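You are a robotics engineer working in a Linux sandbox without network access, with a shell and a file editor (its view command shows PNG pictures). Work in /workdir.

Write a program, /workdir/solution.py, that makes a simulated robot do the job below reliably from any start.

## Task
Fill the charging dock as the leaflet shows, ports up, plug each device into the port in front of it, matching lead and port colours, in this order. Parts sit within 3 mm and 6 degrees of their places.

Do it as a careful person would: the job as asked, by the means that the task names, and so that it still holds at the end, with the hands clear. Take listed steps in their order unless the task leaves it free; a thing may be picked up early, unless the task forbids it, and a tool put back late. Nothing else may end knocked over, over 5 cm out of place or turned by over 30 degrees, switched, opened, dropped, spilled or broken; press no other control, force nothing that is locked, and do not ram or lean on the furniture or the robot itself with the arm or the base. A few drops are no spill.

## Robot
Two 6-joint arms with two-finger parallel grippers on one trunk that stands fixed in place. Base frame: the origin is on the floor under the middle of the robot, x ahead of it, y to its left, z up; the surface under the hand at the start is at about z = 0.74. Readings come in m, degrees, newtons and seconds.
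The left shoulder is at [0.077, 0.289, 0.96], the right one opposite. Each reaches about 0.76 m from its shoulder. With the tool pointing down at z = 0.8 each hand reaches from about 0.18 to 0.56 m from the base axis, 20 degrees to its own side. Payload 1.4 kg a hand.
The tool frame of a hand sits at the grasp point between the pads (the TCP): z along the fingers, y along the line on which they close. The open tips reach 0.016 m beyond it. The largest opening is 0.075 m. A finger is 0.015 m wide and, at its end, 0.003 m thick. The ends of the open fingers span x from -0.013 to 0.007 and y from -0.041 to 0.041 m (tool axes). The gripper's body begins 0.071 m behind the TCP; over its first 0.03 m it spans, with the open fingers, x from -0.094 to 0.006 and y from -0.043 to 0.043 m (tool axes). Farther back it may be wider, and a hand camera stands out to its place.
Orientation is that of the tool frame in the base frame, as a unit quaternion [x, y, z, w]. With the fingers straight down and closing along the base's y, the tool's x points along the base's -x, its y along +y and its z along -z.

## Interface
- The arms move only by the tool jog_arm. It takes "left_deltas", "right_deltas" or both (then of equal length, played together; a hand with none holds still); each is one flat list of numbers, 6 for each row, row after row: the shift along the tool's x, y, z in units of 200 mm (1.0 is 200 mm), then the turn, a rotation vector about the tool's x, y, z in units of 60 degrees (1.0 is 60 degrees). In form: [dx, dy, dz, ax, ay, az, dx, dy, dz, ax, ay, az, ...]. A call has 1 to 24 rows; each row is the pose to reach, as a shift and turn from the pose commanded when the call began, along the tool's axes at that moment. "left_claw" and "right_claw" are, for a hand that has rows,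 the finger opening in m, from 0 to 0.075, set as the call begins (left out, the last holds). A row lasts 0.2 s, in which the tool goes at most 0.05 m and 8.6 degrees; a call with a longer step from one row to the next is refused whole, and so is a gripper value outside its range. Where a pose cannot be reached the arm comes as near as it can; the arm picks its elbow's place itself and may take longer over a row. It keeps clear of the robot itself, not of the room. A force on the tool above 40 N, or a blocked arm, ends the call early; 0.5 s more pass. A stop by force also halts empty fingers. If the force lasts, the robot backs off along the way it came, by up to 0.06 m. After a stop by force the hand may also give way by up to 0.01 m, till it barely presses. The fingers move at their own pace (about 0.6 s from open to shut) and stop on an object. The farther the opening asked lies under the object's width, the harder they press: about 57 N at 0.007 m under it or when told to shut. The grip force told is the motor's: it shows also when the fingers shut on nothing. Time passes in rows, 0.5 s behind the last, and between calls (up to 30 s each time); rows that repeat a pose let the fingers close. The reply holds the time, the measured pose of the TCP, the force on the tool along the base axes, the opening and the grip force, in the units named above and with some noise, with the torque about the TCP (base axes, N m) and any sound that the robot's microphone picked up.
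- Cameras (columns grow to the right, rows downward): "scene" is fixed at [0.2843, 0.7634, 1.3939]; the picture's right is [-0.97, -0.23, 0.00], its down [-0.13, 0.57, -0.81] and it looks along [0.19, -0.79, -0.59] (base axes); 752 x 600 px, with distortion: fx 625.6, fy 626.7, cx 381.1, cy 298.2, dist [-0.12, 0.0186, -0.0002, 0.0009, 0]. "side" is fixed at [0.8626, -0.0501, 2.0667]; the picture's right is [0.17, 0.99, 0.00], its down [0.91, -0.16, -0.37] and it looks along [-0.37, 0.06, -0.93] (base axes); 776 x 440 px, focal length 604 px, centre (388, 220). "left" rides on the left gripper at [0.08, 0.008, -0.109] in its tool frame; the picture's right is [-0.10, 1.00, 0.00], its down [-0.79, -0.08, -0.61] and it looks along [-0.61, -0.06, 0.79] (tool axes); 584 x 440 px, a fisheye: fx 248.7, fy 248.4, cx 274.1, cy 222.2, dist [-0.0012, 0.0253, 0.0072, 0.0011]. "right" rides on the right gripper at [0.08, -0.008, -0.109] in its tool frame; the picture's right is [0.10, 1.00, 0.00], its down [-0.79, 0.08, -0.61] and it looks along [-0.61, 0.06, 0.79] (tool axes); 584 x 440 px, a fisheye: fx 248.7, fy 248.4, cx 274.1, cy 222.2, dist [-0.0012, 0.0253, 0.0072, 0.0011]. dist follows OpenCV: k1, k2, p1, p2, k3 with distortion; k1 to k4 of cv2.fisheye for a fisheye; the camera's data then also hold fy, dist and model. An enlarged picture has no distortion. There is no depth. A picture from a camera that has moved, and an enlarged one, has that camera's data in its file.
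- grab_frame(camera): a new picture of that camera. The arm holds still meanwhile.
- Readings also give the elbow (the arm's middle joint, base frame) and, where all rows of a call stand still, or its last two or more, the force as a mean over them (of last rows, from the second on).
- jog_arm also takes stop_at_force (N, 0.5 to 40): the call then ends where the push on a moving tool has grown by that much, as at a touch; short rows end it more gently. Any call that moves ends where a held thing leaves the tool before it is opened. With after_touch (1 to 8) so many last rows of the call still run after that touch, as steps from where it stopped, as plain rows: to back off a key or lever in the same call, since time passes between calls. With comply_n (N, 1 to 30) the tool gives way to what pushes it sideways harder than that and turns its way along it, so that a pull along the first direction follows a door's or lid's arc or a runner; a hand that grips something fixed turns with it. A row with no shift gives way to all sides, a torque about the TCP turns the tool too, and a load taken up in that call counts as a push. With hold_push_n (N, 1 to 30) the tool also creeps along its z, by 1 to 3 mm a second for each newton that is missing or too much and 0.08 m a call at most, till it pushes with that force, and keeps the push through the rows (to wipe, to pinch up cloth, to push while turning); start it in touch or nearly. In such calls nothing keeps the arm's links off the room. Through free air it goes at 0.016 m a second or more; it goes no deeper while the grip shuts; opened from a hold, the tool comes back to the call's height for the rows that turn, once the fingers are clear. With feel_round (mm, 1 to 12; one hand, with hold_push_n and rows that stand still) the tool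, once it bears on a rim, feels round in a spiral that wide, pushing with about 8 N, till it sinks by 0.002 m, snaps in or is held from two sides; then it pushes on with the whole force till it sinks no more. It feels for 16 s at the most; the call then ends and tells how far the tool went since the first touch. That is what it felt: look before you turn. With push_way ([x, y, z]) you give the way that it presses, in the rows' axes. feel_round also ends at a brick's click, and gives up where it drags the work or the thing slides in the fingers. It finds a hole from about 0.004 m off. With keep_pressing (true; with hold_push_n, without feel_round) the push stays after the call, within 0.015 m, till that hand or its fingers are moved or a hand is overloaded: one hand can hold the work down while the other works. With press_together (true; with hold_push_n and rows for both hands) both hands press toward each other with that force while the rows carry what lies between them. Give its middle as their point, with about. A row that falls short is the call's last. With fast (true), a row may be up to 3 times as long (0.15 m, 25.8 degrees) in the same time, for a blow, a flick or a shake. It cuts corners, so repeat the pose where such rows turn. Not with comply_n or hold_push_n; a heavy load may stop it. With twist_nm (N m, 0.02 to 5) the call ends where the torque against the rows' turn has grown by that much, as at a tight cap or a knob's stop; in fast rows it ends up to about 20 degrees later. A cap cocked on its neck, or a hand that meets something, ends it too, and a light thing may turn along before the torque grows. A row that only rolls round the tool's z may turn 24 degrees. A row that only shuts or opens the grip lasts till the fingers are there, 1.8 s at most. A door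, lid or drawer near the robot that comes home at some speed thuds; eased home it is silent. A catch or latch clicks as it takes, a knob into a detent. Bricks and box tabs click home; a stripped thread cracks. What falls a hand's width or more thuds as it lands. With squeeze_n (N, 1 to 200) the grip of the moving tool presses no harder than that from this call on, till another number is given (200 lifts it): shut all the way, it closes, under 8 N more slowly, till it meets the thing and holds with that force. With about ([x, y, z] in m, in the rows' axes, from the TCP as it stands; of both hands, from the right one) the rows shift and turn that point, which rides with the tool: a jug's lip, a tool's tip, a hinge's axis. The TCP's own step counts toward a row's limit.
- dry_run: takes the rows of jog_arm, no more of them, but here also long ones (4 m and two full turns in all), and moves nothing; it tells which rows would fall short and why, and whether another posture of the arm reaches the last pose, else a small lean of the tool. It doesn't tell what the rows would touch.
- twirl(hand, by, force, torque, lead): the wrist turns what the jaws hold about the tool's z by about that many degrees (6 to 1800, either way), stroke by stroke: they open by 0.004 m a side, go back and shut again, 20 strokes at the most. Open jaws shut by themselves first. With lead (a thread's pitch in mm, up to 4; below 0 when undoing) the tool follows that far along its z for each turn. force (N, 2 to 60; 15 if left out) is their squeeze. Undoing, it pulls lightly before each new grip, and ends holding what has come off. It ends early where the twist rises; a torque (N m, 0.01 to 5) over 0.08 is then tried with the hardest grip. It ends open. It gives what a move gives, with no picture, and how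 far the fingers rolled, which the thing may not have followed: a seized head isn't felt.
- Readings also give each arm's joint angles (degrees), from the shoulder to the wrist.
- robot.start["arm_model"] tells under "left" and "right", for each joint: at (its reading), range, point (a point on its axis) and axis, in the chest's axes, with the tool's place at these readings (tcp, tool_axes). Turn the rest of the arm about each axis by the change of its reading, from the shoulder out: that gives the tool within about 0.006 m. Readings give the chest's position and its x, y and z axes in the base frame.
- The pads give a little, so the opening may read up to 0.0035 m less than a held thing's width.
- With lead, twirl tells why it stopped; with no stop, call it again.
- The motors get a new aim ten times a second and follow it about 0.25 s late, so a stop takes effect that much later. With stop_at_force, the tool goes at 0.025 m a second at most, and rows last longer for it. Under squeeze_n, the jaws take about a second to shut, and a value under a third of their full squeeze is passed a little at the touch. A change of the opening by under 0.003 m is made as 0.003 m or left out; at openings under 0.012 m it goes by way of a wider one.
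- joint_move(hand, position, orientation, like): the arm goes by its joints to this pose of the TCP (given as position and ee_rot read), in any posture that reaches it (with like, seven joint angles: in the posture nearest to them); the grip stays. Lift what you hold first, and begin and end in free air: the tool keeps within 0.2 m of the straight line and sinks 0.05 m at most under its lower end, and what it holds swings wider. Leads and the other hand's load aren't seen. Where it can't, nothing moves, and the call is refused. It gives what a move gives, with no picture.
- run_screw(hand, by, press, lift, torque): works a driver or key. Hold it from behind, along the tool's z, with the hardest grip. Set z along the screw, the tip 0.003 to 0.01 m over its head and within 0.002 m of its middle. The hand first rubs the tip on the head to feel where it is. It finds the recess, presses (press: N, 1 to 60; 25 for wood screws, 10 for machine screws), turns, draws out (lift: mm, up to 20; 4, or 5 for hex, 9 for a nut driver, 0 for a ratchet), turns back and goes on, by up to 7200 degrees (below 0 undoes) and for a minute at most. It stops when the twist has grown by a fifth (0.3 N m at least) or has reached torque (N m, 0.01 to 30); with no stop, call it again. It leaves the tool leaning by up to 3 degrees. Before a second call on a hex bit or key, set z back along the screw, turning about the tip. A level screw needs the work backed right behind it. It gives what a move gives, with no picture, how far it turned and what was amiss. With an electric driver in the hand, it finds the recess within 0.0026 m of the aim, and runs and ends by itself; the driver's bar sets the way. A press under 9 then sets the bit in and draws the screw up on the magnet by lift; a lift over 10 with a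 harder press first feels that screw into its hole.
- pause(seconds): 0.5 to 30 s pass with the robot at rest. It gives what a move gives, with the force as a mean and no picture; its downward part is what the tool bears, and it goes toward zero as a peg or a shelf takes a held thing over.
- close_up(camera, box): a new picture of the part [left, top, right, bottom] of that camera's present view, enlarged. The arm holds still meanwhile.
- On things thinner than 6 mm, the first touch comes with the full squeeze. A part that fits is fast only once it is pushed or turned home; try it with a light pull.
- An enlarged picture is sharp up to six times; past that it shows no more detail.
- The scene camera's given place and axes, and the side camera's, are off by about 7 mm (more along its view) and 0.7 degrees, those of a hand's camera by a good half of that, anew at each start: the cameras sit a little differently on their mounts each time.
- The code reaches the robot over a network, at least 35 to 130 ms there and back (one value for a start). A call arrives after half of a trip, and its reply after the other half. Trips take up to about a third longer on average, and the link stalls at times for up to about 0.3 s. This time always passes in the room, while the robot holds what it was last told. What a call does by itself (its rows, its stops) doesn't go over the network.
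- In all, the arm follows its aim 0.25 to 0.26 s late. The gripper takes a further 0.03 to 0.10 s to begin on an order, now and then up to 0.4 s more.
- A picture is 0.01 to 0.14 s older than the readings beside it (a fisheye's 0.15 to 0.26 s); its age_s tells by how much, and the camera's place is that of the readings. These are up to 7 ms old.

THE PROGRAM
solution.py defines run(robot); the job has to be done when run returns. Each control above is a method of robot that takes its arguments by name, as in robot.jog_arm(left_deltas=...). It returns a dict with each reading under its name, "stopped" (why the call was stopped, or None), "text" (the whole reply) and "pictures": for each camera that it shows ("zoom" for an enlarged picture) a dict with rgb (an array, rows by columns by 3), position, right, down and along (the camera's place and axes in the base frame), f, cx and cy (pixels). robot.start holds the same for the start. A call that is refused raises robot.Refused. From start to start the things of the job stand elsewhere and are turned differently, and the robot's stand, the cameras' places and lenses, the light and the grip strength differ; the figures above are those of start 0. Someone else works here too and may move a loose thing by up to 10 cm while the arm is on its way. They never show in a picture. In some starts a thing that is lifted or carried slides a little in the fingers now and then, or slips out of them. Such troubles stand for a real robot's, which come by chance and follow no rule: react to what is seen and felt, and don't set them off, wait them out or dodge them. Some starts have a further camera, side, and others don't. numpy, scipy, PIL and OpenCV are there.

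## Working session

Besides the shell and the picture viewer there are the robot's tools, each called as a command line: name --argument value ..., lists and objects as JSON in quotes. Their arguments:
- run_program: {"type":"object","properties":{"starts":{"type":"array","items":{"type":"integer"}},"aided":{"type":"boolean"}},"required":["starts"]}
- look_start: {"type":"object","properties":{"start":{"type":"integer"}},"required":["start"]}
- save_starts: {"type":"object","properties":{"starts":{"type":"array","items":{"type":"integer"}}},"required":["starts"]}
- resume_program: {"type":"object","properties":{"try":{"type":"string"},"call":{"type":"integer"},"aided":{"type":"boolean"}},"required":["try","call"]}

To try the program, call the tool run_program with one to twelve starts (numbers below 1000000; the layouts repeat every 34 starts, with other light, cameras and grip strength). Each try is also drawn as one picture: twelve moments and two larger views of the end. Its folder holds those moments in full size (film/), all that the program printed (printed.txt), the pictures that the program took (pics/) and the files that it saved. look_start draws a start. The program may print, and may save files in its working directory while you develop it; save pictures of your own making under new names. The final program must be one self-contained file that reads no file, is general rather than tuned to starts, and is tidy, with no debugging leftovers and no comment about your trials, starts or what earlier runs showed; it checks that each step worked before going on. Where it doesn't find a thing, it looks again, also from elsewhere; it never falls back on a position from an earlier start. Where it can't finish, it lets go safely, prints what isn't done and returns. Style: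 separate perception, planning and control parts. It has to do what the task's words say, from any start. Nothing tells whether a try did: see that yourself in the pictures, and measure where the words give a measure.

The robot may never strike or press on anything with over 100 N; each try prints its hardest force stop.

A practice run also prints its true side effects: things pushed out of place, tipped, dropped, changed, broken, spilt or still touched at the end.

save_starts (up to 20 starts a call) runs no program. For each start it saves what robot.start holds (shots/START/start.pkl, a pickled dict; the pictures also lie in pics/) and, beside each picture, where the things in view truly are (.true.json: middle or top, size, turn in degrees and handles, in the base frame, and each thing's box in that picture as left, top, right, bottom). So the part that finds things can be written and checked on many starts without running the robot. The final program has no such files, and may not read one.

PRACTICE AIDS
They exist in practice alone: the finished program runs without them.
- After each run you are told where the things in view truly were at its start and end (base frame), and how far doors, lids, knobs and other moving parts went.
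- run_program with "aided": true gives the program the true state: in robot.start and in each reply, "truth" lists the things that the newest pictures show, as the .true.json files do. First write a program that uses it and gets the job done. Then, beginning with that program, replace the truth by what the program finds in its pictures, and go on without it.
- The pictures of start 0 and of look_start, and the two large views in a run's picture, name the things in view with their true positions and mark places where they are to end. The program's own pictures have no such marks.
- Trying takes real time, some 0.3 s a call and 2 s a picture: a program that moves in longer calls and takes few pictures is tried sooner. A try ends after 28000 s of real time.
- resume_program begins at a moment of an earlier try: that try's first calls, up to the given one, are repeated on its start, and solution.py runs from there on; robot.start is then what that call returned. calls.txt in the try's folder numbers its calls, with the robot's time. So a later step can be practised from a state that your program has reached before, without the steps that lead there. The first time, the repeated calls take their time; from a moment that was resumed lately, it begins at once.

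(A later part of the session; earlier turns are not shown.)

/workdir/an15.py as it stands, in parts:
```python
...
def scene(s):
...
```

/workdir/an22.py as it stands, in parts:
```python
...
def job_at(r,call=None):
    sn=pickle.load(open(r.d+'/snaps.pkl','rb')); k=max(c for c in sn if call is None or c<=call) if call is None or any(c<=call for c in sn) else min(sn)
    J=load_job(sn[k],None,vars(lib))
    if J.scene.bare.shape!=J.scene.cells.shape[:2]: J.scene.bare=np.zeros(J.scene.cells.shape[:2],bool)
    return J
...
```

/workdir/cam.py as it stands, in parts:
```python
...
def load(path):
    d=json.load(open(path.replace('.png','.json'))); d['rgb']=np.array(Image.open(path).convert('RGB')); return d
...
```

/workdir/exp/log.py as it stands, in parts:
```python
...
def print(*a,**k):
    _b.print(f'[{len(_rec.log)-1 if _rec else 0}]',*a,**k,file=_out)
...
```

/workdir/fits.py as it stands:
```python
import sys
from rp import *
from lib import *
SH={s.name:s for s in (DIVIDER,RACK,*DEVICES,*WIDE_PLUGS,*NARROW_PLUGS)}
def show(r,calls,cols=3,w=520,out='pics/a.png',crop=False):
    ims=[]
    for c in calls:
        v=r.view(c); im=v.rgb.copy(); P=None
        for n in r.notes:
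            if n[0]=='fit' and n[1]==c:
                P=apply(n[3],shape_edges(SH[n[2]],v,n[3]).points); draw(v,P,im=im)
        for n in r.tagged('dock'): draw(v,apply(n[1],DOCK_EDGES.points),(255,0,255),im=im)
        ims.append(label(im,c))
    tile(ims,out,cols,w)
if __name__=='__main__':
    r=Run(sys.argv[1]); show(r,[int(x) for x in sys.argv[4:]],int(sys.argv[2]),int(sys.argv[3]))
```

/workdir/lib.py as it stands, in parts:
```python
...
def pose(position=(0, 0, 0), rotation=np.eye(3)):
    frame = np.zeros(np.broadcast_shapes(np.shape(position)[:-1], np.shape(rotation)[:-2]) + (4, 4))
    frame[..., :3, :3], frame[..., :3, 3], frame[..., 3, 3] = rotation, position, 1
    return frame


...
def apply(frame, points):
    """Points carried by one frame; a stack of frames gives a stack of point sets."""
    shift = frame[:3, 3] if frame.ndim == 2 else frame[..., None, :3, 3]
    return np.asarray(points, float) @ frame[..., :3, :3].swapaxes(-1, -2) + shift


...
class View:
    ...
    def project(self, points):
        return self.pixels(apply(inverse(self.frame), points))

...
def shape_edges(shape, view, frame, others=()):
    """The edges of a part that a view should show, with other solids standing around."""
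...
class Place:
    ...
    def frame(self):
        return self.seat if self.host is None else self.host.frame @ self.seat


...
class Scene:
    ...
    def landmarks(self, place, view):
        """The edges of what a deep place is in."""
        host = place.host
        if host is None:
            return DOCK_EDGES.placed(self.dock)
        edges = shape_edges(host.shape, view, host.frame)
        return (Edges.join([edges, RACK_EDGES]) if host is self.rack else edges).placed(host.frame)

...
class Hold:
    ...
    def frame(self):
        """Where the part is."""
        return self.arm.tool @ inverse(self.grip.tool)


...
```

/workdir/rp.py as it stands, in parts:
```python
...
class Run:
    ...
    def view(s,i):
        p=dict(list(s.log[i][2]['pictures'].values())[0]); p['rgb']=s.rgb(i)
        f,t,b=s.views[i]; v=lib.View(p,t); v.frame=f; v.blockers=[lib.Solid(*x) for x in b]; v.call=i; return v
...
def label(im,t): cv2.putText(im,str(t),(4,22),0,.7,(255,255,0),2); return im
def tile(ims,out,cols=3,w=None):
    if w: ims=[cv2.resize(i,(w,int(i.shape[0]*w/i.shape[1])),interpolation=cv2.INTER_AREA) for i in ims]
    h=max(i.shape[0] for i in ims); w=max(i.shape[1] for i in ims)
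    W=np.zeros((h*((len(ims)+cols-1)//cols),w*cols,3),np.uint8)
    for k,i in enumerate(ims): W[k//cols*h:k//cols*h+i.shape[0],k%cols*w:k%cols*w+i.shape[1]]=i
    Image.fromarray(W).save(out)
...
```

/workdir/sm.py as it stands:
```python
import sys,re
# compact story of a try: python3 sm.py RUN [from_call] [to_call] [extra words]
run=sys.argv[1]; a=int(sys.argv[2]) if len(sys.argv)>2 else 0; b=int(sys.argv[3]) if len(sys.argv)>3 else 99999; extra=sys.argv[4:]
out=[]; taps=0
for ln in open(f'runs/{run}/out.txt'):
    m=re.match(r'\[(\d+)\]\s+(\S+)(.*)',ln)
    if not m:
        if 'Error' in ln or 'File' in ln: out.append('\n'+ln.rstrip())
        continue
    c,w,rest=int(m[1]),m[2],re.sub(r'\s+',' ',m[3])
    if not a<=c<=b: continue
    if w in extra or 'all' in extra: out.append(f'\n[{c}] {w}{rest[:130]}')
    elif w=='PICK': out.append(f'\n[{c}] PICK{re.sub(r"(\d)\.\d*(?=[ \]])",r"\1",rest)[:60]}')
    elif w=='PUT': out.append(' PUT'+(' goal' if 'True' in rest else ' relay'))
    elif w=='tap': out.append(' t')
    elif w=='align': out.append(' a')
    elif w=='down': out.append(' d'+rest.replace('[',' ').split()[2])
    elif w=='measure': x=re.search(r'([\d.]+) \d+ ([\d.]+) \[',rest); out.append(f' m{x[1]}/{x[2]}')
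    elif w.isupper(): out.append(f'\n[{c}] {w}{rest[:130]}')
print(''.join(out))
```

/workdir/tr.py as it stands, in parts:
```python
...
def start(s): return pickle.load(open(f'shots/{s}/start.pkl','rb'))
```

resume_program --try "018_start20" --call 421

```text
start 20: the program ran to its end; ended at 1361 s after 369 calls; force stops 0; side effects: none; picture: runs/022_start20/film.png
truly, at the start (base frame, m): dock divider middle [0.424, 0.295, 0.775], turned -118.0 degrees; dock divider middle [0.408, 0.263, 0.775], turned -118.0 degrees; dock divider middle [0.391, 0.231, 0.775], turned -118.0 degrees; dock divider middle [0.374, 0.199, 0.775], turned -118.0 degrees; dock divider middle [0.358, 0.167, 0.775], turned -118.0 degrees; small phone middle [0.341, 0.135, 0.807], turned -118.0 degrees; big battery pack middle [0.553, 0.284, 0.792], turned 154.0 degrees; slim battery pack middle [0.558, 0.49, 0.786], turned -166.0 degrees; pocket speaker middle [0.652, 0.027, 0.78], turned 17.0 degrees; short red lead middle [0.257, -0.26, 0.742]; wide red plug middle [0.286, -0.163, 0.744], turned -27.0 degrees; narrow red plug middle [0.319, -0.181, 0.744], turned -27.0 degrees; short white lead middle [0.666, -0.224, 0.742]; wide white plug middle [0.646, -0.124, 0.744], turned 1.0 degrees; narrow white plug middle [0.684, -0.125, 0.744], turned 1.0 degrees; short blue lead middle [0.465, -0.346, 0.742]
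truly, at the end (base frame, m): dock divider middle [0.502, -0.113, 0.79], turned -90.0 degrees; dock divider middle [0.502, -0.056, 0.79], turned -90.0 degrees; dock divider middle [0.502, 0.0, 0.79], turned -90.0 degrees; dock divider middle [0.502, 0.056, 0.79], turned -91.0 degrees; dock divider middle [0.502, 0.112, 0.79], turned 90.0 degrees; small phone middle [0.502, 0.084, 0.816], turned -90.0 degrees; big battery pack middle [0.502, 0.028, 0.806], turned 90.0 degrees; slim battery pack middle [0.502, -0.029, 0.8], turned 90.0 degrees; pocket speaker middle [0.502, -0.085, 0.794], turned -90.0 degrees; short red lead middle [0.242, -0.092, 0.752]; wide red plug middle [0.321, 0.004, 0.751], turned 85.0 degrees; narrow red plug middle [0.199, -0.168, 0.748], turned 54.0 degrees; short white lead middle [0.677, -0.218, 0.742]; wide white plug middle [0.644, -0.123, 0.744], turned 2.0 degrees; narrow white plug middle [0.69, -0.117, 0.744], turned 9.0 degrees; short blue lead middle [0.465, -0.346, 0.742]
ed 0.0 45.2
[366]   lifted 0.0 45.1
[368] SETBACK the fingers missed the white lead
[369] Not in place: narrow red plug, wide white plug, narrow white plug, wide blue plug, narrow blue plug, wide yellow plug, narrow yellow plug
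[369] real 868 cpu 90
```

```bash
cd /workdir && python3 sm.py 022_start20 0 999 dip press plug spot pinched lifted laid touch gripped gauge down measure tap | cut -c1-140
```

```text
[20] PICK phone 5 left [-27 -20 0 ] 0.016
[22] measure phone 0.64 54 0.98 [-0.1 0.02 -0.11 -0.2 -0.04 -0.2 ]
[25] gripped 12.9 10.0 [-0.9 0.2 0.4] PUT goal
[31] gauge phone 2 0.52 85 0.95 [-1.49 -0.11 -1.45 -0.1 1.31 -0.17] a
[38] gauge phone 2 0.62 110 0.94 [ 1.39 -0.09 -6.06 -0.07 -1. 0.01]
[43] tap [0. 0.] [-1.11 0.36 -6.51 0.06 0.09 0.05] [-3.1 2.2 -1.7]
[44] down [-1.6 0.09 -0.82 -0.37 -0.61 -0.06] [ 5.6 -3. 7.3]
[48] measure phone 0.67 55 0.98 [ 0.01 0.16 -0.02 -0.06 0.03 -0.1 ]
[60] spot red [ 316.25 -176.25 744. ]
[64] plug narrow red plug 1.69 [ 323.01 -159.62 743.75] [-0.44 -0.9 0. ] -1.0
[64] plug wide red plug 1.47 [ 290.26 -141.18 748.1 ] [-0.45 -0.89 0. ] -0.87
[64] HANDY red 18.8 0
[70] TUG 27 [ 258.45 -294.8 756.52] [ 60. -15. 0.] 0.2134020939724543
[76] touch 1 [ 0.55 -0.54 0.28] [-0.2 0.5 1. ] 1.5
[77] touch -2 [ 0.66 -0.56 -1.18] [-3.7 -0.2 14. ] 1.5
[78] pinched 1.5 56.9
[79] lifted 1.1 57.3
[84] laid 1.1 57.2
[92] spot red [263.75 -33.75 744. ]
[97] plug narrow red plug 1.68 [244.86 -46.98 743.75] [0.79 0.62 0. ] -1.0
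[97] spot red [271.25 -90. 744. ]
[102] plug wide red plug 1.68 [ 247.32 -107.51 744.5 ] [0.76 0.65 0. ] -1.0
[102] HANDY red 8.0 1
[102] PICK wide red plug 8 left [40 37 0 ] 0.016
[106] measure wide red plug 0.87 136 1.0 [-1.01 -0.6 0.95 0.06 1.98 -1.2 ]
[110] gripped 15.9 16.8 [-1.4 2.9 3.7] PUT goal
[116] gauge wide red plug 2 0.7 154 0.23 [ 0.56 -0.05 -1.24 -0.11 1.52 0.26] a
[123] gauge wide red plug 2 0.61 137 0.16 [-0.21 -0.02 -0.04 -0.03 0.84 0.09]
[127] gauge wide red plug 1 0.88 67 0.25 [-0.04 0.04 0.04 -0.26 0.07 0. ]
[127] dip [-0.23 -0.18 -2.52 -0.09 -0.22 0.05] [-1.9 1.7 3.9]
[128] press 10 [-0.43 0.76 -1.44 0.56 -0.31 0.14] [-2.6 -0.4 10.1]
[129] press 16 [-1.21 1.41 -3.66 0.81 -0.14 0.15] [-8.6 5. 21.6]
[130] press 21 [-3.13 2.99 -8.1 1.37 0.13 0.33] [-11. 2.5 26.8]
[131] press 24 [-3.69 3.35 -9.75 1.56 0.39 0.45] [-16.3 5.1 32.5]
[133] gauge wide red plug 1 0.76 38 0.0 [ 0.09 -0.11 -0.04 0.08 -0.01 -0.11]
[133] down [ 0.58 -0.08 0.02 0.58 -0.56 0.16] [ 0.6 -1.9 -0.1]
[136] measure wide red plug 0.87 82 0.95 [ 0.55 0.24 -0.08 1.63 0.92 3.62]
[143] spot red [380. 82.5 744. ]
[147] plug narrow red plug 1.42 [371.62 58.98 749.3 ] [0.27 0.96 0.07] 0.17
[147] HANDY red 22.8 1
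[147] PICK narrow red plug 22 right [ 74 -20 -0 ] 0.016
[150] measure narrow red plug 0.6 95 0.92 [ -1.26 1.04 -3.14 4.7 -2.46 -10.41]
[154] gripped 7.0 7.5 [-1.2 -1.4 3.9] PUT relay
[165] spot red [338.75 -26.25 747.75]
[169] plug narrow red plug 1.62 [343.71 -47. 746.47] [-0.22 0.97 0. ] 0.87
[169] HANDY red 15.9 1
[169] PICK narrow red plug 15 right [102 20 0 ] 0.016
[172] measure narrow red plug 0.76 112 1.0 [ 0.75 0.15 -0.06 0.76 1.5 -10.55]
[176] gripped 14.1 12.9 [-2.6 -3.3 3.9] PUT relay
[187] spot red [248.75 -52.5 744. ]
[192] plug narrow red plug 1.65 [239.99 -67.5 746.47] [0.51 0.86 0. ] 0.87
[192] HANDY red 8.4 1
[192] PICK narrow red plug 8 left [59 37 0 ] 0.016
[196] measure narrow red plug 0.86 127 1.0 [-2.61 5.24 1.89 4.24 2.76 13.77]
[200] gripped 12.9 12.9 [0.5 0.1 3.2] PUT goal
[207] gauge narrow red plug 2 0.55 101 0.5 [-1.08 -0.22 -2. -0.18 0.03 -0.1 ] a
[211] gauge narrow red plug 2 0.45 85 0.05 [-0.65 0.07 -0.83 0.03 0.52 -0.07] a
[218] gauge narrow red plug 2 0.48 89 0.05 [-1.85 0.09 0.31 -0.04 1.87 -0.03]
[224] gauge narrow red plug 2 0.5 77 0.0 [-0.67 0.08 0.16 0.09 0.03 -0.05]
[224] dip [ 0.25 0.6 -1.16 0.07 -0.05 -0.06] [ 1.5 -1.1 4.7]
[225] press 10 [ 5.46 -2.28 4.09 -0.43 -1.41 0.17] [-2.6 1.6 10.1]
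[226] press 16 [ 6.06 -1.76 1.66 0.09 -1.77 0.42] [-5.1 0.2 19. ]
[227] press 21 [ 4.73 -1.18 -4.63 0.83 -0.98 0.45] [-7.4 2. 23.2]
[228] press 24 [ 3.21 0.36 -7.28 1.68 -0.56 0.26] [-10.2 -0.2 27. ]
[229] press 27 [ 3.16 0.39 -8.98 1.94 -0.46 0. ] [-14.3 0.1 34.3]
[233] gauge narrow red plug 1 0.69 73 0.09 [ 1.99 -0.16 0.27 -0.66 -9.08 0.12]
[233] down [ 9.28 -1.1 7.34 -0.71 -11.2 0.69] [-0.2 0.5 0.7]
[237] gauge narrow red plug 2 0.39 72 0.48 [-2.44 0.14 0.23 0.15 1.22 0.16]
[237] SETBACK the narrow red plug is not in the hand as it should be PUT goal
[244] gauge narrow red plug 1 0.55 65 0.61 [-12.19 1.25 2.63 2.07 27.16 1.4 ] a
[248] gauge narrow red plug 2 0.45 74 0.03 [-13.73 -0.91 4.25 -0.23 7.71 0.74] a
[250] gauge narrow red plug 1 0.59 55 0.02 [ 19.13 -0.13 -0.72 -1.83 -15.34 4.1 ] a
[257] gauge narrow red plug 2 0.55 107 0.0 [ 5.64 -1.31 0.65 -2.39 -9.71 -0.36]
[261] gauge narrow red plug 1 0.62 54 0.0 [-0.21 -0.01 0.19 -0.17 0.07 -0.08]
[261] dip [ 1.56 -2.85 -1.32 -0.93 -0.79 -0.1 ] [-1.5 1.6 4.1]
[265] gauge narrow red plug 1 0.75 77 0.02 [ 2.75 -0.33 0.3 -1.1 -10.84 -0.66] a
[269] gauge narrow red plug 1 0.58 61 0.52 [-0.4 0.11 0.02 0.06 0.13 0.07] a
[276] gauge narrow red plug 2 0.48 89 0.22 [-0.98 0.15 0.16 0.22 0.91 0.02]
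[281] gauge narrow red plug 1 0.69 54 0.21 [ 0.02 -0.04 -0.01 -0.04 0.05 -0.09]
[281] dip [-0.53 -0.43 -3.14 0.17 0.57 -0.29] [-3.5 2.4 1.9]
[282] press 10 [ 2.38 -3.24 1.03 -0.56 -0.61 -0.36] [-0.4 -0.2 10.9]
[283] press 16 [ 2.56 -3.86 -1.4 -0.15 -0.36 -0.43] [-5. 2.2 17.1]
[284] press 21 [ 3.04 -4.4 -3.72 -0.11 -0.47 -0.54] [-5.7 0.6 23.1]
[285] press 24 [ 1.29 -3.69 -8.78 0.16 0.25 -0.52] [-6.8 0.5 22.3]
[286] press 27 [ 0.04 -3.19 -11.46 0.47 0.65 -0.63] [-6.3 1. 28.1]
[287] press 30 [ -0.17 -3.62 -12.56 0.69 1.01 -0.52] [-10.2 2.2 34. ]
[290] gauge narrow red plug 1 0.64 54 0.67 [ 0.02 -0.04 0.02 -0.07 0.03 -0.07]
[290] down [ 4.89 -3.24 3.14 -0.46 -0.91 0.1 ] [ 0.6 0.1 -0.4]
[294] gauge narrow red plug 1 0.51 57 0.62 [ 0.07 -0.01 -0. -0.07 -0.02 -0.1 ] a
[301] gauge narrow red plug 2 0.56 99 0.55 [ 2.1 -0.22 0.76 -1.87 -13.3 -0.42]
[306] gauge narrow red plug 1 0.69 48 0.87 [ 0.02 -0.04 -0. 0.03 0. -0.2 ]
[306] dip [-3.76 1.34 -6.23 0.42 0.67 -0.35] [ 0.1 -0.8 -0.2]
[307] press 10 [-3.25 0.63 -2.83 0.06 0.47 -0.23] [ 0.1 -0.3 11.5]
[308] press 16 [-3.47 0.93 -4.37 0.35 0.82 -0.37] [-7.3 1.6 16.2]
[309] press 21 [-3.99 1.28 -5.91 0.57 1.18 -0.29] [-6.4 1.3 23. ]
[310] press 24 [-5.49 1.72 -7.82 0.75 1.17 -0.48] [-3.8 0. 24.4]
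[311] press 27 [ -6.75 2.29 -12.1 0.98 1.75 -0.38] [-5.4 0.7 24.2]
[312] press 30 [ -7.5 2.37 -13.46 1.23 2. -0.41] [-5.5 0.7 26.9]
[313] press 33 [ -7.95 2.7 -14.29 1.13 2.22 -0.44] [-2.8 -0.2 31.8]
[316] gauge narrow red plug 1 0.66 45 0.92 [ 0.27 -0.07 -0.02 0.22 -0.17 -0. ]
[316] down [-0.63 1.09 -0.43 0.4 -0.21 0.07] [ 3.8 -2.2 0.6]
[319] measure narrow red plug 0.62 69 0.92 [-6.69 -4.09 2.23 1.86 -1.45 -6.46]
[319] PICK narrow red plug 6 left [ -7 -26 2] 0.016
[323] measure narrow red plug 0.56 63 0.98 [-1.35 1.93 1.72 -1.06 0.08 -4.32]
[327] gripped 11.799999999999999 12.9 [-0.6 -0.2 0.7]
[328] SETBACK the left arm refused a move: row 1 steps farther than a row can; nothing moved
[329] ASIDE narrow red plug 1.3 [253.64 -99.75 733.66]
[334] SETBACK another part was in hand
[347] spot white [ 642.5 -123.75 747.75]
[351] plug wide white plug 1.22 [ 647.71 -101.29 748.1 ] [-0.06 -1. 0. ] 0.87
[351] plug narrow white plug 1.07 [ 685.72 -100.2 743.75] [ 0.03 -1. 0. ] -1.0
[351] HANDY white inf 0
[357] TUG 27 [ 660.49 -288.08 755.73] [ 0. -40. 0.] 0.17722125226749913
[363] touch 1 [ 0.14 -0.01 1.51] [-2.5 0. 1.3] -0.5
[364] touch -2 [ 0.44 -0.01 0.51] [ 1.8 -0.2 6.1] -0.5
[365] pinched 0.0 45.2
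[366] lifted 0.0 45.1
[368] SETBACK the fingers missed the white lead
```

```bash
cd /workdir && python3 - <<'EOF'
from rp import *
r=Run('022_start20')
print([ (n[1]) for n in r.notes if n[0]=='fit' and n[1]>195])
EOF
python3 fits.py 022_start20 4 380 196 205 206 216 217 224 233 235 279 281 290 306 316 319 323; python3 sm.py 022_start20 200 233 anchor home align | cut -c1-120
```

```text
[196, 205, 206, 209, 210, 216, 217, 222, 223, 231, 235, 236, 242, 246, 247, 250, 255, 256, 261, 263, 267, 274, 275, 280, 289, 292, 299, 300, 305, 315, 319, 323, 349, 351, 349, 351]
 PUT goal
[205] anchor 0.55 30 [ 3.49 2.38 -0.24 -0.01 0.51 -0.1 ]
[206] anchor 0.58 40 [ 0.12 0.13 -0.73 -0.01 -0.09 -0.01]
[207] anchor 0.26 18 [ 1.39 1.92 -0.87 0. -0.02 -0.03]
[207] align [-5.52 -3.76 8.62 -0.27 -0.68 -0.23]
[209] anchor 0.39 21 [-0.09 -0.44 -0.86 -0.04 0.07 0.1 ]
[210] anchor 0.57 40 [ 0.08 0.12 -0.66 -0.01 -0.09 -0.01]
[211] anchor 0.28 20 [ 1.01 0.72 0.19 -0. 0.01 0.01]
[211] align [-0.93 0.05 8.69 0.16 0.33 -0.23]
[213] home [-0.18 -0.09 7.36 -0.19 -0.38 -0.22] [0.8 0.1 1.2]
[214] home [ 0.44 0.18 5.25 -0.13 -0.54 -0.07] [ 0.3 -1.6 1.4]
[215] home [ 0.22 0.17 4.43 -0. -0.02 -0.1 ] [-2.5 0.8 0.3]
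[216] anchor 0.74 31 [-1.82 -0.37 0.54 -0.04 -0.05 0.11]
[217] anchor 0.58 34 [ 0.02 0.17 -0.59 0.03 -0.02 -0.01]
[218] anchor 0.32 20 [0.75 0.57 0.01 0. 0.01 0.01]
[219] home [-0.46 1.05 0.65 0.02 0.18 0.07] [ 3.2 -2.4 -0.9]
[220] home [-0.06 0.1 1.65 -0.08 0.18 0.02] [-3.7 3.6 -1.3]
[223] anchor 0.6 27 [ 0.55 -0.01 -0.53 -0.06 -0.02 0.06]
[224] anchor 0.33 17 [ 0.32 -0.25 0.55 0. -0. -0. ]
[231] anchor 0.28 11 [-0.86 -1.4 1.54 0.07 0.17 0.4 ]
[232] anchor 0.32 19 [ 4.66 -1.74 -1.3 -0.01 -0. -0.01]
[233] anchor 0.26 18 [ 2.3 -0.25 2.36 0.01 -0.01 -0. ] d7.34Traceback (most recent call last):
  File "/workdir/fits.py", line 16, in <module>
    r=Run(sys.argv[1]); show(r,[int(x) for x in sys.argv[4:]],int(sys.argv[2]),int(sys.argv[3]))
                        ~~~~^^^^^^^^^^^^^^^^^^^^^^^^^^^^^^^^^^^^^^^^^^^^^^^^^^^^^^^^^^^^^^^^^^^^
  File "/workdir/fits.py", line 8, in show
    v=r.view(c); im=v.rgb.copy(); P=None
  File "/workdir/rp.py", line 15, in view
    p=dict(list(s.log[i][2]['pictures'].values())[0]); p['rgb']=s.rgb(i)
           ~~~~~~~~~~~~~~~~~~~~~~~~~~~~~~~~~~~~~~^^^
IndexError: list index out of range
```

```bash
cd /workdir && python3 fits.py 022_start20 4 400 196 205 206 216 217 222 223 231 235 236 280 289 305 315 319 323
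```

```text
(no output)
```

View /workdir/pics/a.png

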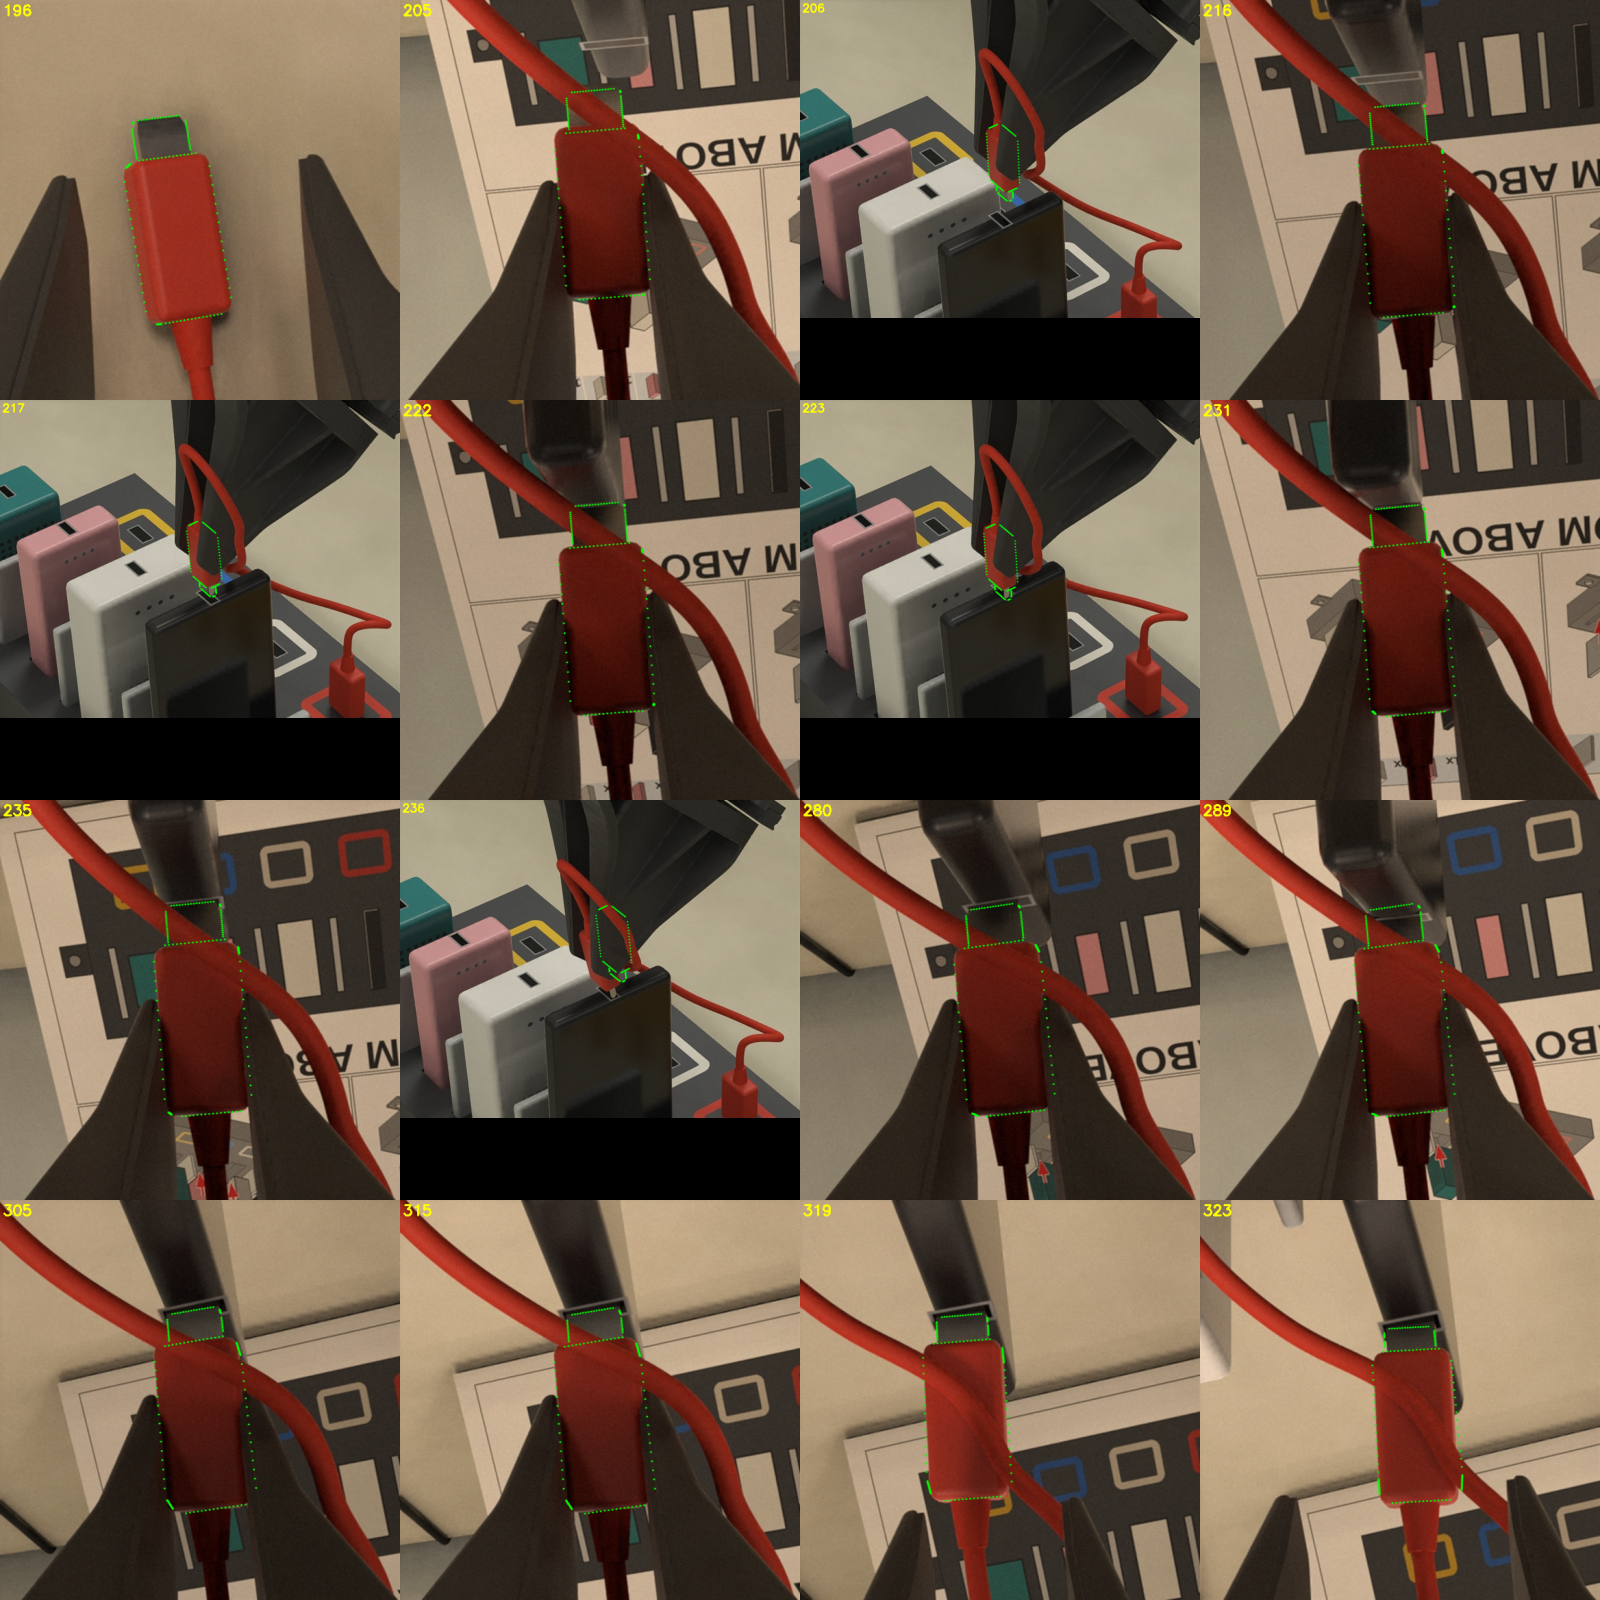

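```bash
cd /workdir && cat src/20_view.py
```

```text
# ======================================================================
# Perception: pictures and edge fitting
# ======================================================================

class View:
    """A picture with its lens, and the camera's pose in the base frame."""

    def __init__(self, picture, table=None):
        self.rgb = picture["rgb"]
        self.height, self.width = self.rgb.shape[:2]
        self.focal = np.array([picture["f"], picture.get("fy", picture["f"])], float)
        self.centre = np.array([picture["cx"], picture["cy"]], float)
        self.lens = picture.get("model")
        self.dist = np.array(picture.get("dist", []), float)
        axes = np.array([picture["right"], picture["down"], picture["along"]], float).T
        self.told = pose(picture["position"], Rotation.from_matrix(axes).as_matrix())
        self.frame = self.told
        self.blockers = []
        self.image = cv2.GaussianBlur(self.rgb.astype(np.float32), (0, 0), 0.7)
        self.table = self.table_colour() if table is None else table
        colours = self.image[::5, ::5].reshape(-1, 3)
        for _ in range(2):
            bare = likeness(colours / self.table, "table") > 0.5
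            if bare.mean() > 0.12:
                self.table = np.median(colours[bare], axis=0)

    @property
    def eye(self):
        return self.frame[:3, 3]

    def pixels(self, points):
        """Pixels of points that are given in the camera's own axes."""
        points = np.asarray(points, float)
        side, depth = points[..., :2], points[..., 2:]
        if self.lens == "fisheye":
            radius = np.maximum(np.linalg.norm(side, axis=-1, keepdims=True), 1e-9)
            angle = np.arctan2(radius, depth)
            flat = side / radius * angle * np.polyval(np.r_[self.dist[::-1], 1], angle ** 2)
            return np.where(angle < 1.13, flat * self.focal + self.centre, -1e4)
        flat = side / np.maximum(depth, 1e-4)
        if self.lens:
            k1, k2, p1, p2, k3 = self.dist
            x, y = flat[..., 0], flat[..., 1]
            r2 = np.minimum(x * x + y * y, 1.5)
            gain = 1 + r2 * (k1 + r2 * (k2 + r2 * k3))
            flat = np.stack([x * gain + 2 * p1 * x * y + p2 * (r2 + 2 * x * x),
                             y * gain + p1 * (r2 + 2 * y * y) + 2 * p2 * x * y], -1)
        return np.clip(flat * self.focal + self.centre, -1e4, 1e4)

    def project(self, points):
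        return self.pixels(apply(inverse(self.frame), points))

    def rays(self, pixels):
        """Unit directions, in the base frame, of the lines of sight through pixels."""
        pixels = np.asarray(pixels, float).reshape(-1, 1, 2)
        matrix = np.array([[self.focal[0], 0, self.centre[0]], [0, self.focal[1], self.centre[1]], [0, 0, 1]])
        if self.lens == "fisheye":
            flat = cv2.fisheye.undistortPoints(pixels, matrix, self.dist)
        else:
            flat = cv2.undistortPoints(pixels, matrix, self.dist if self.lens else None)
        flat = flat.reshape(-1, 2)
        return unit(np.c_[flat, np.ones(len(flat))]) @ self.frame[:3, :3].T

    def on_level(self, pixels, z):
        rays = self.rays(pixels)
        return self.eye + rays * ((z - self.eye[2]) / np.minimum(rays[:, 2], -1e-3))[:, None]

    def shows(self, pixels, margin=2):
        u, v = pixels[..., 0], pixels[..., 1]
        return (u >= margin) & (v >= margin) & (u < self.width - 1 - margin) & (v < self.height - 1 - margin)

    def sees(self, points, others=()):
        """Whether points are in the picture, and hidden neither by the robot nor by other solids."""
        return (self.shows(self.project(points)) & in_sight(self.eye, points, self.blockers)
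                & in_sight(self.eye, points, others, -0.3 * MM))

    def box_around(self, points, margin):
        """The part of the picture that holds some points, no smaller than enlarging is worth."""
        pixels = self.project(points)
        pixels = pixels[pixels[:, 0] > -1e3]
        if not len(pixels):
            raise Setback("the camera looks the wrong way")
        size = np.array([self.width, self.height]) - 1
        low, high = np.clip(pixels.min(0) - margin, 0, size), np.clip(pixels.max(0) + margin, 0, size)
        half = np.maximum((high - low) / 2, 42)
        middle = np.clip((low + high) / 2, half, size - half)
        return [int(value) for value in np.r_[middle - half, middle + half]]

    def sample(self, pixels, layer=None):
        """Values of the picture, or of a layer of the same size, between pixels."""
        layer = self.image if layer is None else layer
        flat = pixels.reshape(-1, 2).astype(np.float32)
        padded = np.resize(flat, (len(flat) // 256 + 1, 256, 2))
        values = cv2.remap(layer, padded[..., 0], padded[..., 1], cv2.INTER_LINEAR)
        values = values.reshape((-1,) + layer.shape[2:])[:len(flat)]
        return values.reshape(pixels.shape[:-1] + layer.shape[2:])

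    def table_colour(self):
        """The commonest light colour among the pixels that look at the work area."""
        pixels = self.project(level_grid((0.2, 0.7), (-0.55, 0.5), TABLE_Z, 0.006))
        colours = self.sample(pixels[self.shows(pixels)])
        if len(colours) < 30:
            colours = self.image[::6, ::6].reshape(-1, 3)
        light = colours[colours[:, 1] > 0.6 * np.percentile(colours[:, 1], 90)]
        return np.maximum(np.median(light, axis=0), 1.0)


def level_grid(xs, ys, z, step):
    x, y = np.meshgrid(np.arange(*xs, step), np.arange(*ys, step), indexing="ij")
    return np.stack([x, y, np.full_like(x, z)], -1)


def likeness(ratios, name):
    """How much colours, as multiples of the table's, resemble a tint under some shading."""
    tint = TINTS[name]
    logs = np.log(np.maximum(ratios, 0.02) / tint.ratios)
    shade = logs.mean(-1)
    hue = np.sum((logs - shade[..., None]) ** 2, -1)
    return np.exp(-0.5 * (hue / tint.hue_spread ** 2 + (shade / tint.shade_spread) ** 2))


@dataclass
class Edges:
    """Points on edges, each with the edge's direction and a direction across it.

    `contrast` is the change of colour to expect when crossing that way, zero if unknown.
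    `inside` then names the tint that is left behind, if that is known. `inward` limits the
    search on that side, where another edge runs close by.
    """
    points: np.ndarray
    along: np.ndarray
    across: np.ndarray
    contrast: np.ndarray
    inside: np.ndarray
    inward: np.ndarray

    @staticmethod
    def line(start, end, across, inside="", outside="", step=2 * MM, inward=np.inf):
        start, end = np.asarray(start, float), np.asarray(end, float)
        count = max(3, int(np.linalg.norm(end - start) / step))
        points = start + (np.arange(count)[:, None] + 0.5) / count * (end - start)
        contrast = np.subtract(TINTS[outside].ratios, TINTS[inside].ratios) if outside else np.zeros(3)
        directions = (np.tile(unit(v), (count, 1)) for v in (end - start, across, contrast))
        return Edges(points, *directions, np.full(count, "" if outside else inside, "U12"), np.full(count, inward))

    @staticmethod
    def rectangle(centre, size, inside="", outside="", corner=MM, step=2 * MM):
        """The outline of a level rectangle, short of its corners."""
        sides = []
        for (out, run), sign in itertools.product(((0, 1), (1, 0)), (-1, 1)):
            middle = np.asarray(centre, float) + sign * size[out] / 2 * np.eye(3)[out]
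            half = (size[run] / 2 - corner) * np.eye(3)[run]
            sides.append(Edges.line(middle - half, middle + half, sign * np.eye(3)[out], inside, outside, step))
        return Edges.join(sides)

    @staticmethod
    def join(parts):
        return Edges(*(np.concatenate(column) for column in zip(*(vars(part).values() for part in parts))))

    def placed(self, frame):
        rotation = frame[:3, :3].T
        return replace(self, points=apply(frame, self.points), along=self.along @ rotation, across=self.across @ rotation)

    def __getitem__(self, chosen):
        return Edges(*(column[chosen] for column in vars(self).values()))


@dataclass
class Matches:
    """Where the edges of a model were found in one view."""
    view: View
    points: np.ndarray
    pixels: np.ndarray
    normals: np.ndarray
    weights: np.ndarray
    sought: int

    def errors(self, frame):
        return np.sum((self.view.project(apply(frame, self.points)) - self.pixels) * self.normals, -1)


def match_edges(view, edges, frame, reach, faintest=2.0):
    """Looks across each edge of a model, up to `reach` metres either way, for a colour step."""
    to_camera = inverse(view.frame) @ frame
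    points = apply(to_camera, edges.points)
    pixels = view.pixels(points)
    tangents = unit(view.pixels(apply(to_camera, edges.points + 0.2 * MM * edges.along)) - pixels)
    normals = tangents[:, ::-1] * [1, -1]
    outward = np.sum((view.pixels(apply(to_camera, edges.points + 0.2 * MM * edges.across)) - pixels) * normals, -1)
    normals = normals * np.where(outward < 0, -1, 1)[:, None]
    shown = view.shows(pixels, 4) & (points[:, 2] > 0.02) & in_sight(view.eye, apply(frame, edges.points), view.blockers)
    if not shown.any():
        return Matches(view, edges.points[shown], pixels[shown], normals[shown], np.zeros(0), 0)
    edges, pixels, tangents, normals = edges[shown], pixels[shown], tangents[shown], normals[shown]
    scale = view.focal[0] / np.median(np.linalg.norm(points[shown], axis=1))
    span = float(np.clip(reach * scale, 2.0, 70))
    offsets = np.arange(-np.ceil(span) - 1.5, np.ceil(span) + 1.6, 0.5)
    spots = pixels[:, None] + offsets[:, None] * normals[:, None]
    profile = sum(view.sample(spots + k * tangents[:, None]) for k in (-1.5, 0, 1.5)) / 3
    slope = profile[:, 2:] - profile[:, :-2]
    known = np.any(edges.contrast != 0, axis=1)
    strength = np.where(known[:, None], np.einsum("nkc,nc->nk", slope, edges.contrast),
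                        np.linalg.norm(slope, axis=-1))
    strength = strength * (view.shows(spots[:, 2:], 2) & view.shows(spots[:, :-2], 2))
    before, middle, after = strength[:, :-2], strength[:, 1:-1], strength[:, 2:]
    offsets = offsets[2:-2]
    peaks = (middle >= before) & (middle > after) & (middle > faintest) & (offsets > -1.5 - scale * edges.inward[:, None])
    merit = peaks * np.sqrt(np.maximum(middle, 0)) * np.exp(-0.5 * (offsets / (0.8 * span)) ** 2)
    for name in set(edges.inside) - {""}:
        own = edges.inside == name
        like = np.pad(likeness(profile[own] / view.table, name), ((0, 0), (3, 3)), "edge")
        merit[own] *= 0.1 + like[:, :-10] * (1 - 0.7 * like[:, 10:])
    rows, best = np.arange(len(merit)), merit.argmax(1)
    found = merit[rows, best] > 0
    before, middle, after = before[rows, best], middle[rows, best], after[rows, best]
    offset = offsets[best] + 0.25 * (before - after) / np.minimum(before - 2 * middle + after, -1e-6)
    weights = np.clip(middle / 8.0, 0.2, 1.0)
    return Matches(view, edges.points[found], (pixels + offset[:, None] * normals)[found],
                   normals[found], weights[found], len(found))


@dataclass
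class Fit:
    """A fitted pose, the information on its nudges, and how well the edges bear it out."""
    frame: np.ndarray
    information: np.ndarray
    support: float
    count: int

    def spread(self):
        """Largest standard deviation of the position, in metres."""
        covariance = np.linalg.inv(self.information + 1e-3 * np.eye(6))
        return float(np.sqrt(np.linalg.eigvalsh(covariance[:3, :3])[-1]))


def fit_pose(views, model, guess, prior, reaches, start=None, edge_noise=1.8):
    """Moves a model from its guessed pose onto the edges of the views.

    `model(view, frame)` gives the edges to expect, `prior` the standard deviations of the
    guess along its own axes, `reaches` the search width of each round in metres.
    """
    frame = guess if start is None else start
    steps = np.diag([1e-5] * 3 + [1e-4] * 3)
    stiffness = np.diag(1 / np.asarray(prior) ** 2)
    for reach in reaches:
        found = [match_edges(view, model(view, frame), frame, reach) for view in views]
        weights = np.concatenate([m.weights for m in found])
        if len(weights) < 8:
            return Fit(frame, np.zeros((6, 6)), 0.0, 0)
        widths = np.concatenate([np.full(len(m.weights), reach * m.view.focal[0] / np.linalg.norm(
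            m.view.eye - frame[:3, 3])) for m in found])
        for share in (0.6, 0.35, 0.2, 0.12):
            errors = np.concatenate([m.errors(frame) for m in found])
            slopes = np.stack([(np.concatenate([m.errors(nudged(frame, s)) for m in found]) - errors) / s.sum()
                               for s in steps], 1)
            trust = weights / (1 + (errors / np.maximum(share * widths, 0.7)) ** 2) ** 2 / edge_noise ** 2
            information = slopes.T @ (slopes * trust[:, None])
            pull = stiffness @ gap(frame, guess) - slopes.T @ (trust * errors)
            frame = nudged(frame, np.linalg.solve(information + stiffness, pull))
    close = np.abs(np.concatenate([m.errors(frame) for m in found])) < np.maximum(0.15 * widths, 1.0)
    return Fit(frame, information, close.sum() / sum(m.sought for m in found), int(close.sum()))



def outline(block, eye):
    """The silhouette of a block with rounded edges, for an eye given in the block's part frame."""
    inner, sides = block.size / 2 - block.rounding, []
    for run, signs in itertools.product(range(3), itertools.product((-1, 1), repeat=2)):
        along, corner = np.eye(3)[run], np.roll(np.r_[0, signs], run)
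        middle = block.centre + corner * inner
        across = unit(np.cross(along, eye - middle))
        across = across * np.sign(across @ corner)
        if np.all(across * corner >= 0):
            face = np.sum(block.size * np.abs(across) * ((eye - middle) * corner < 0))
            middle, half = middle + block.rounding * across, inner[run] - 0.3 * MM
            sides.append(Edges.line(middle - half * along, middle + half * along, across, block.tint,
                                    step=max(half / 8, 0.2 * MM), inward=face / 2))
    return Edges.join(sides)


def socket_edges(shape):
    return Edges.rectangle(shape.size[2] * Z, SOCKET_RIM, corner=0.7 * MM, step=MM)


def shape_edges(shape, view, frame, others=()):
    """The edges of a part that a view should show, with other solids standing around."""
    eye = apply(inverse(frame), view.eye)
    parts = []
    for block in shape.blocks:
        edges = outline(block, eye)
        rest = [other.solid() for other in shape.blocks if other is not block]
        parts.append(edges[in_sight(eye, edges.points, rest, 0.0)])
    if shape.has_port and eye[2] > shape.size[2] + 10 * MM:
        parts.append(socket_edges(shape))
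    edges = Edges.join(parts)
    return edges[in_sight(view.eye, apply(frame, edges.points), others, -0.5 * MM)]
```

```bash
cd /workdir && cat > an36.py <<'EOF'
import sys
from an22 import *
from fits import SH
def crop(r,c,J,place,half=0.016,size=520,model=True):
    v=r.view(c); m=place.frame@pose(place.depth*Z); u=v.project(m[:3,3]+0.004*Z); k=np.linalg.norm(v.project(m[:3,3]+0.004*Z+v.frame[:3,0]*half)-u); s=size/2/k
    M=np.array([[s,0,size/2-s*u[0]],[0,s,size/2-s*u[1]]]); im=cv2.warpAffine(v.rgb,M,(size,size),flags=cv2.INTER_CUBIC)
    im=(255*(im/255.)**0.7).astype(np.uint8)
    def dr(P,col):
        for p in v.project(P)*s+M[:,2]:
            if abs(p).max()<4000: cv2.circle(im,tuple(int(round(x*8)) for x in p),10,col,-1,cv2.LINE_AA,3)
    if model:
        dr(J.scene.landmarks(place,v).points,(255,0,255))
        for n in r.notes:
            if n[0]=='fit' and n[1]==c: dr(apply(n[3],shape_edges(SH[n[2]],v,n[3]).points),(0,255,0))
    return label(im,c)
if __name__=='__main__':
    r=Run(sys.argv[1]); cs=[int(x) for x in sys.argv[4:]]; J=job_at(r,cs[0]); lead=J.scene.leads[int(sys.argv[2])]
    tile([crop(r,c,J,lead.socket if sys.argv[3]=='n' else lead.port) for c in cs],'pics/a.png',3)
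EOF
python3 an36.py 022_start20 0 n 205 216 222 206 217 223; python3 - <<'EOF'
import pickle,glob,numpy as np
np.set_printoptions(precision=2,suppress=True)
for f in sorted(glob.glob('shots/*/start.pkl'),key=lambda f:int(f.split('/')[1])):
    p=pickle.load(open(f,'rb'))['pictures']; s=''
    for n in ('scene','side'):
        if n in p:
            d=np.array(p[n]['position'])-(0.52,-0.05,0.85); s+=f" {n} az {np.degrees(np.arctan2(d[1],d[0])):.0f} el {np.degrees(np.arctan2(d[2],np.hypot(*d[:2]))):.0f} mm/px {np.linalg.norm(d)/p[n]['f']*1000:.1f}"
    print(f.split('/')[1],s)
EOF
```

```text
0  scene az 106 el 33 mm/px 1.6 side az -0 el 74 mm/px 2.1
1  scene az 76 el 35 mm/px 1.9 side az 128 el 23 mm/px 1.8
2  scene az -125 el 14 mm/px 1.4 side az 108 el 18 mm/px 1.7
3  scene az 87 el 36 mm/px 1.7 side az -178 el 67 mm/px 1.9
4  scene az -117 el 24 mm/px 1.4 side az 168 el 71 mm/px 1.7
5  scene az -121 el 10 mm/px 1.6 side az -121 el 68 mm/px 2.9
6  scene az 60 el 46 mm/px 1.5 side az 168 el 73 mm/px 2.8
7  scene az 93 el 25 mm/px 1.4 side az 177 el 63 mm/px 1.8
8  scene az 121 el 11 mm/px 1.4 side az 142 el 65 mm/px 2.2
9  scene az 116 el 12 mm/px 1.4 side az 78 el 83 mm/px 2.4
10  scene az 75 el 30 mm/px 1.7 side az -146 el 69 mm/px 2.2
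11  scene az 91 el 31 mm/px 1.8 side az -164 el 72 mm/px 2.7
12  scene az 110 el 49 mm/px 1.6 side az -100 el 19 mm/px 1.5
13  scene az 149 el 51 mm/px 1.6 side az -88 el 78 mm/px 2.5
14  scene az 77 el 40 mm/px 1.6 side az 155 el 68 mm/px 2.3
15  scene az -106 el 20 mm/px 1.4 side az 41 el 69 mm/px 2.3
16  scene az -107 el 25 mm/px 1.4 side az -170 el 73 mm/px 2.3
17  scene az 100 el 44 mm/px 1.7 side az 155 el 71 mm/px 2.4
18  scene az 121 el 14 mm/px 1.5 side az -58 el 84 mm/px 2.2
19  scene az 176 el 61 mm/px 1.9 side az -45 el 82 mm/px 2.1
20  scene az 63 el 36 mm/px 1.7 side az 125 el 33 mm/px 1.8
21  scene az -102 el 51 mm/px 1.6 side az 156 el 74 mm/px 2.3
22  scene az 114 el 51 mm/px 2.0 side az -67 el 82 mm/px 2.3
23  scene az 126 el 49 mm/px 2.0 side az 176 el 73 mm/px 2.3
24  scene az 94 el 36 mm/px 1.9 side az 141 el 67 mm/px 1.7
25  scene az 121 el 30 mm/px 1.5 side az 78 el 84 mm/px 2.6
26  scene az -112 el 17 mm/px 1.6 side az 127 el 65 mm/px 2.5
27  scene az -113 el 13 mm/px 1.4 side az 160 el 70 mm/px 1.8
28  scene az 87 el 32 mm/px 1.5 side az 165 el 74 mm/px 2.3
29  scene az -112 el 23 mm/px 1.4 side az -10 el 79 mm/px 1.7
30  scene az 132 el 52 mm/px 2.1 side az -155 el 70 mm/px 2.3
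31  scene az -63 el 38 mm/px 1.7 side az 135 el 65 mm/px 2.7
32  scene az 77 el 41 mm/px 1.9 side az 143 el 65 mm/px 2.0
33  scene az 106 el 13 mm/px 1.5 side az -173 el 74 mm/px 2.2
```

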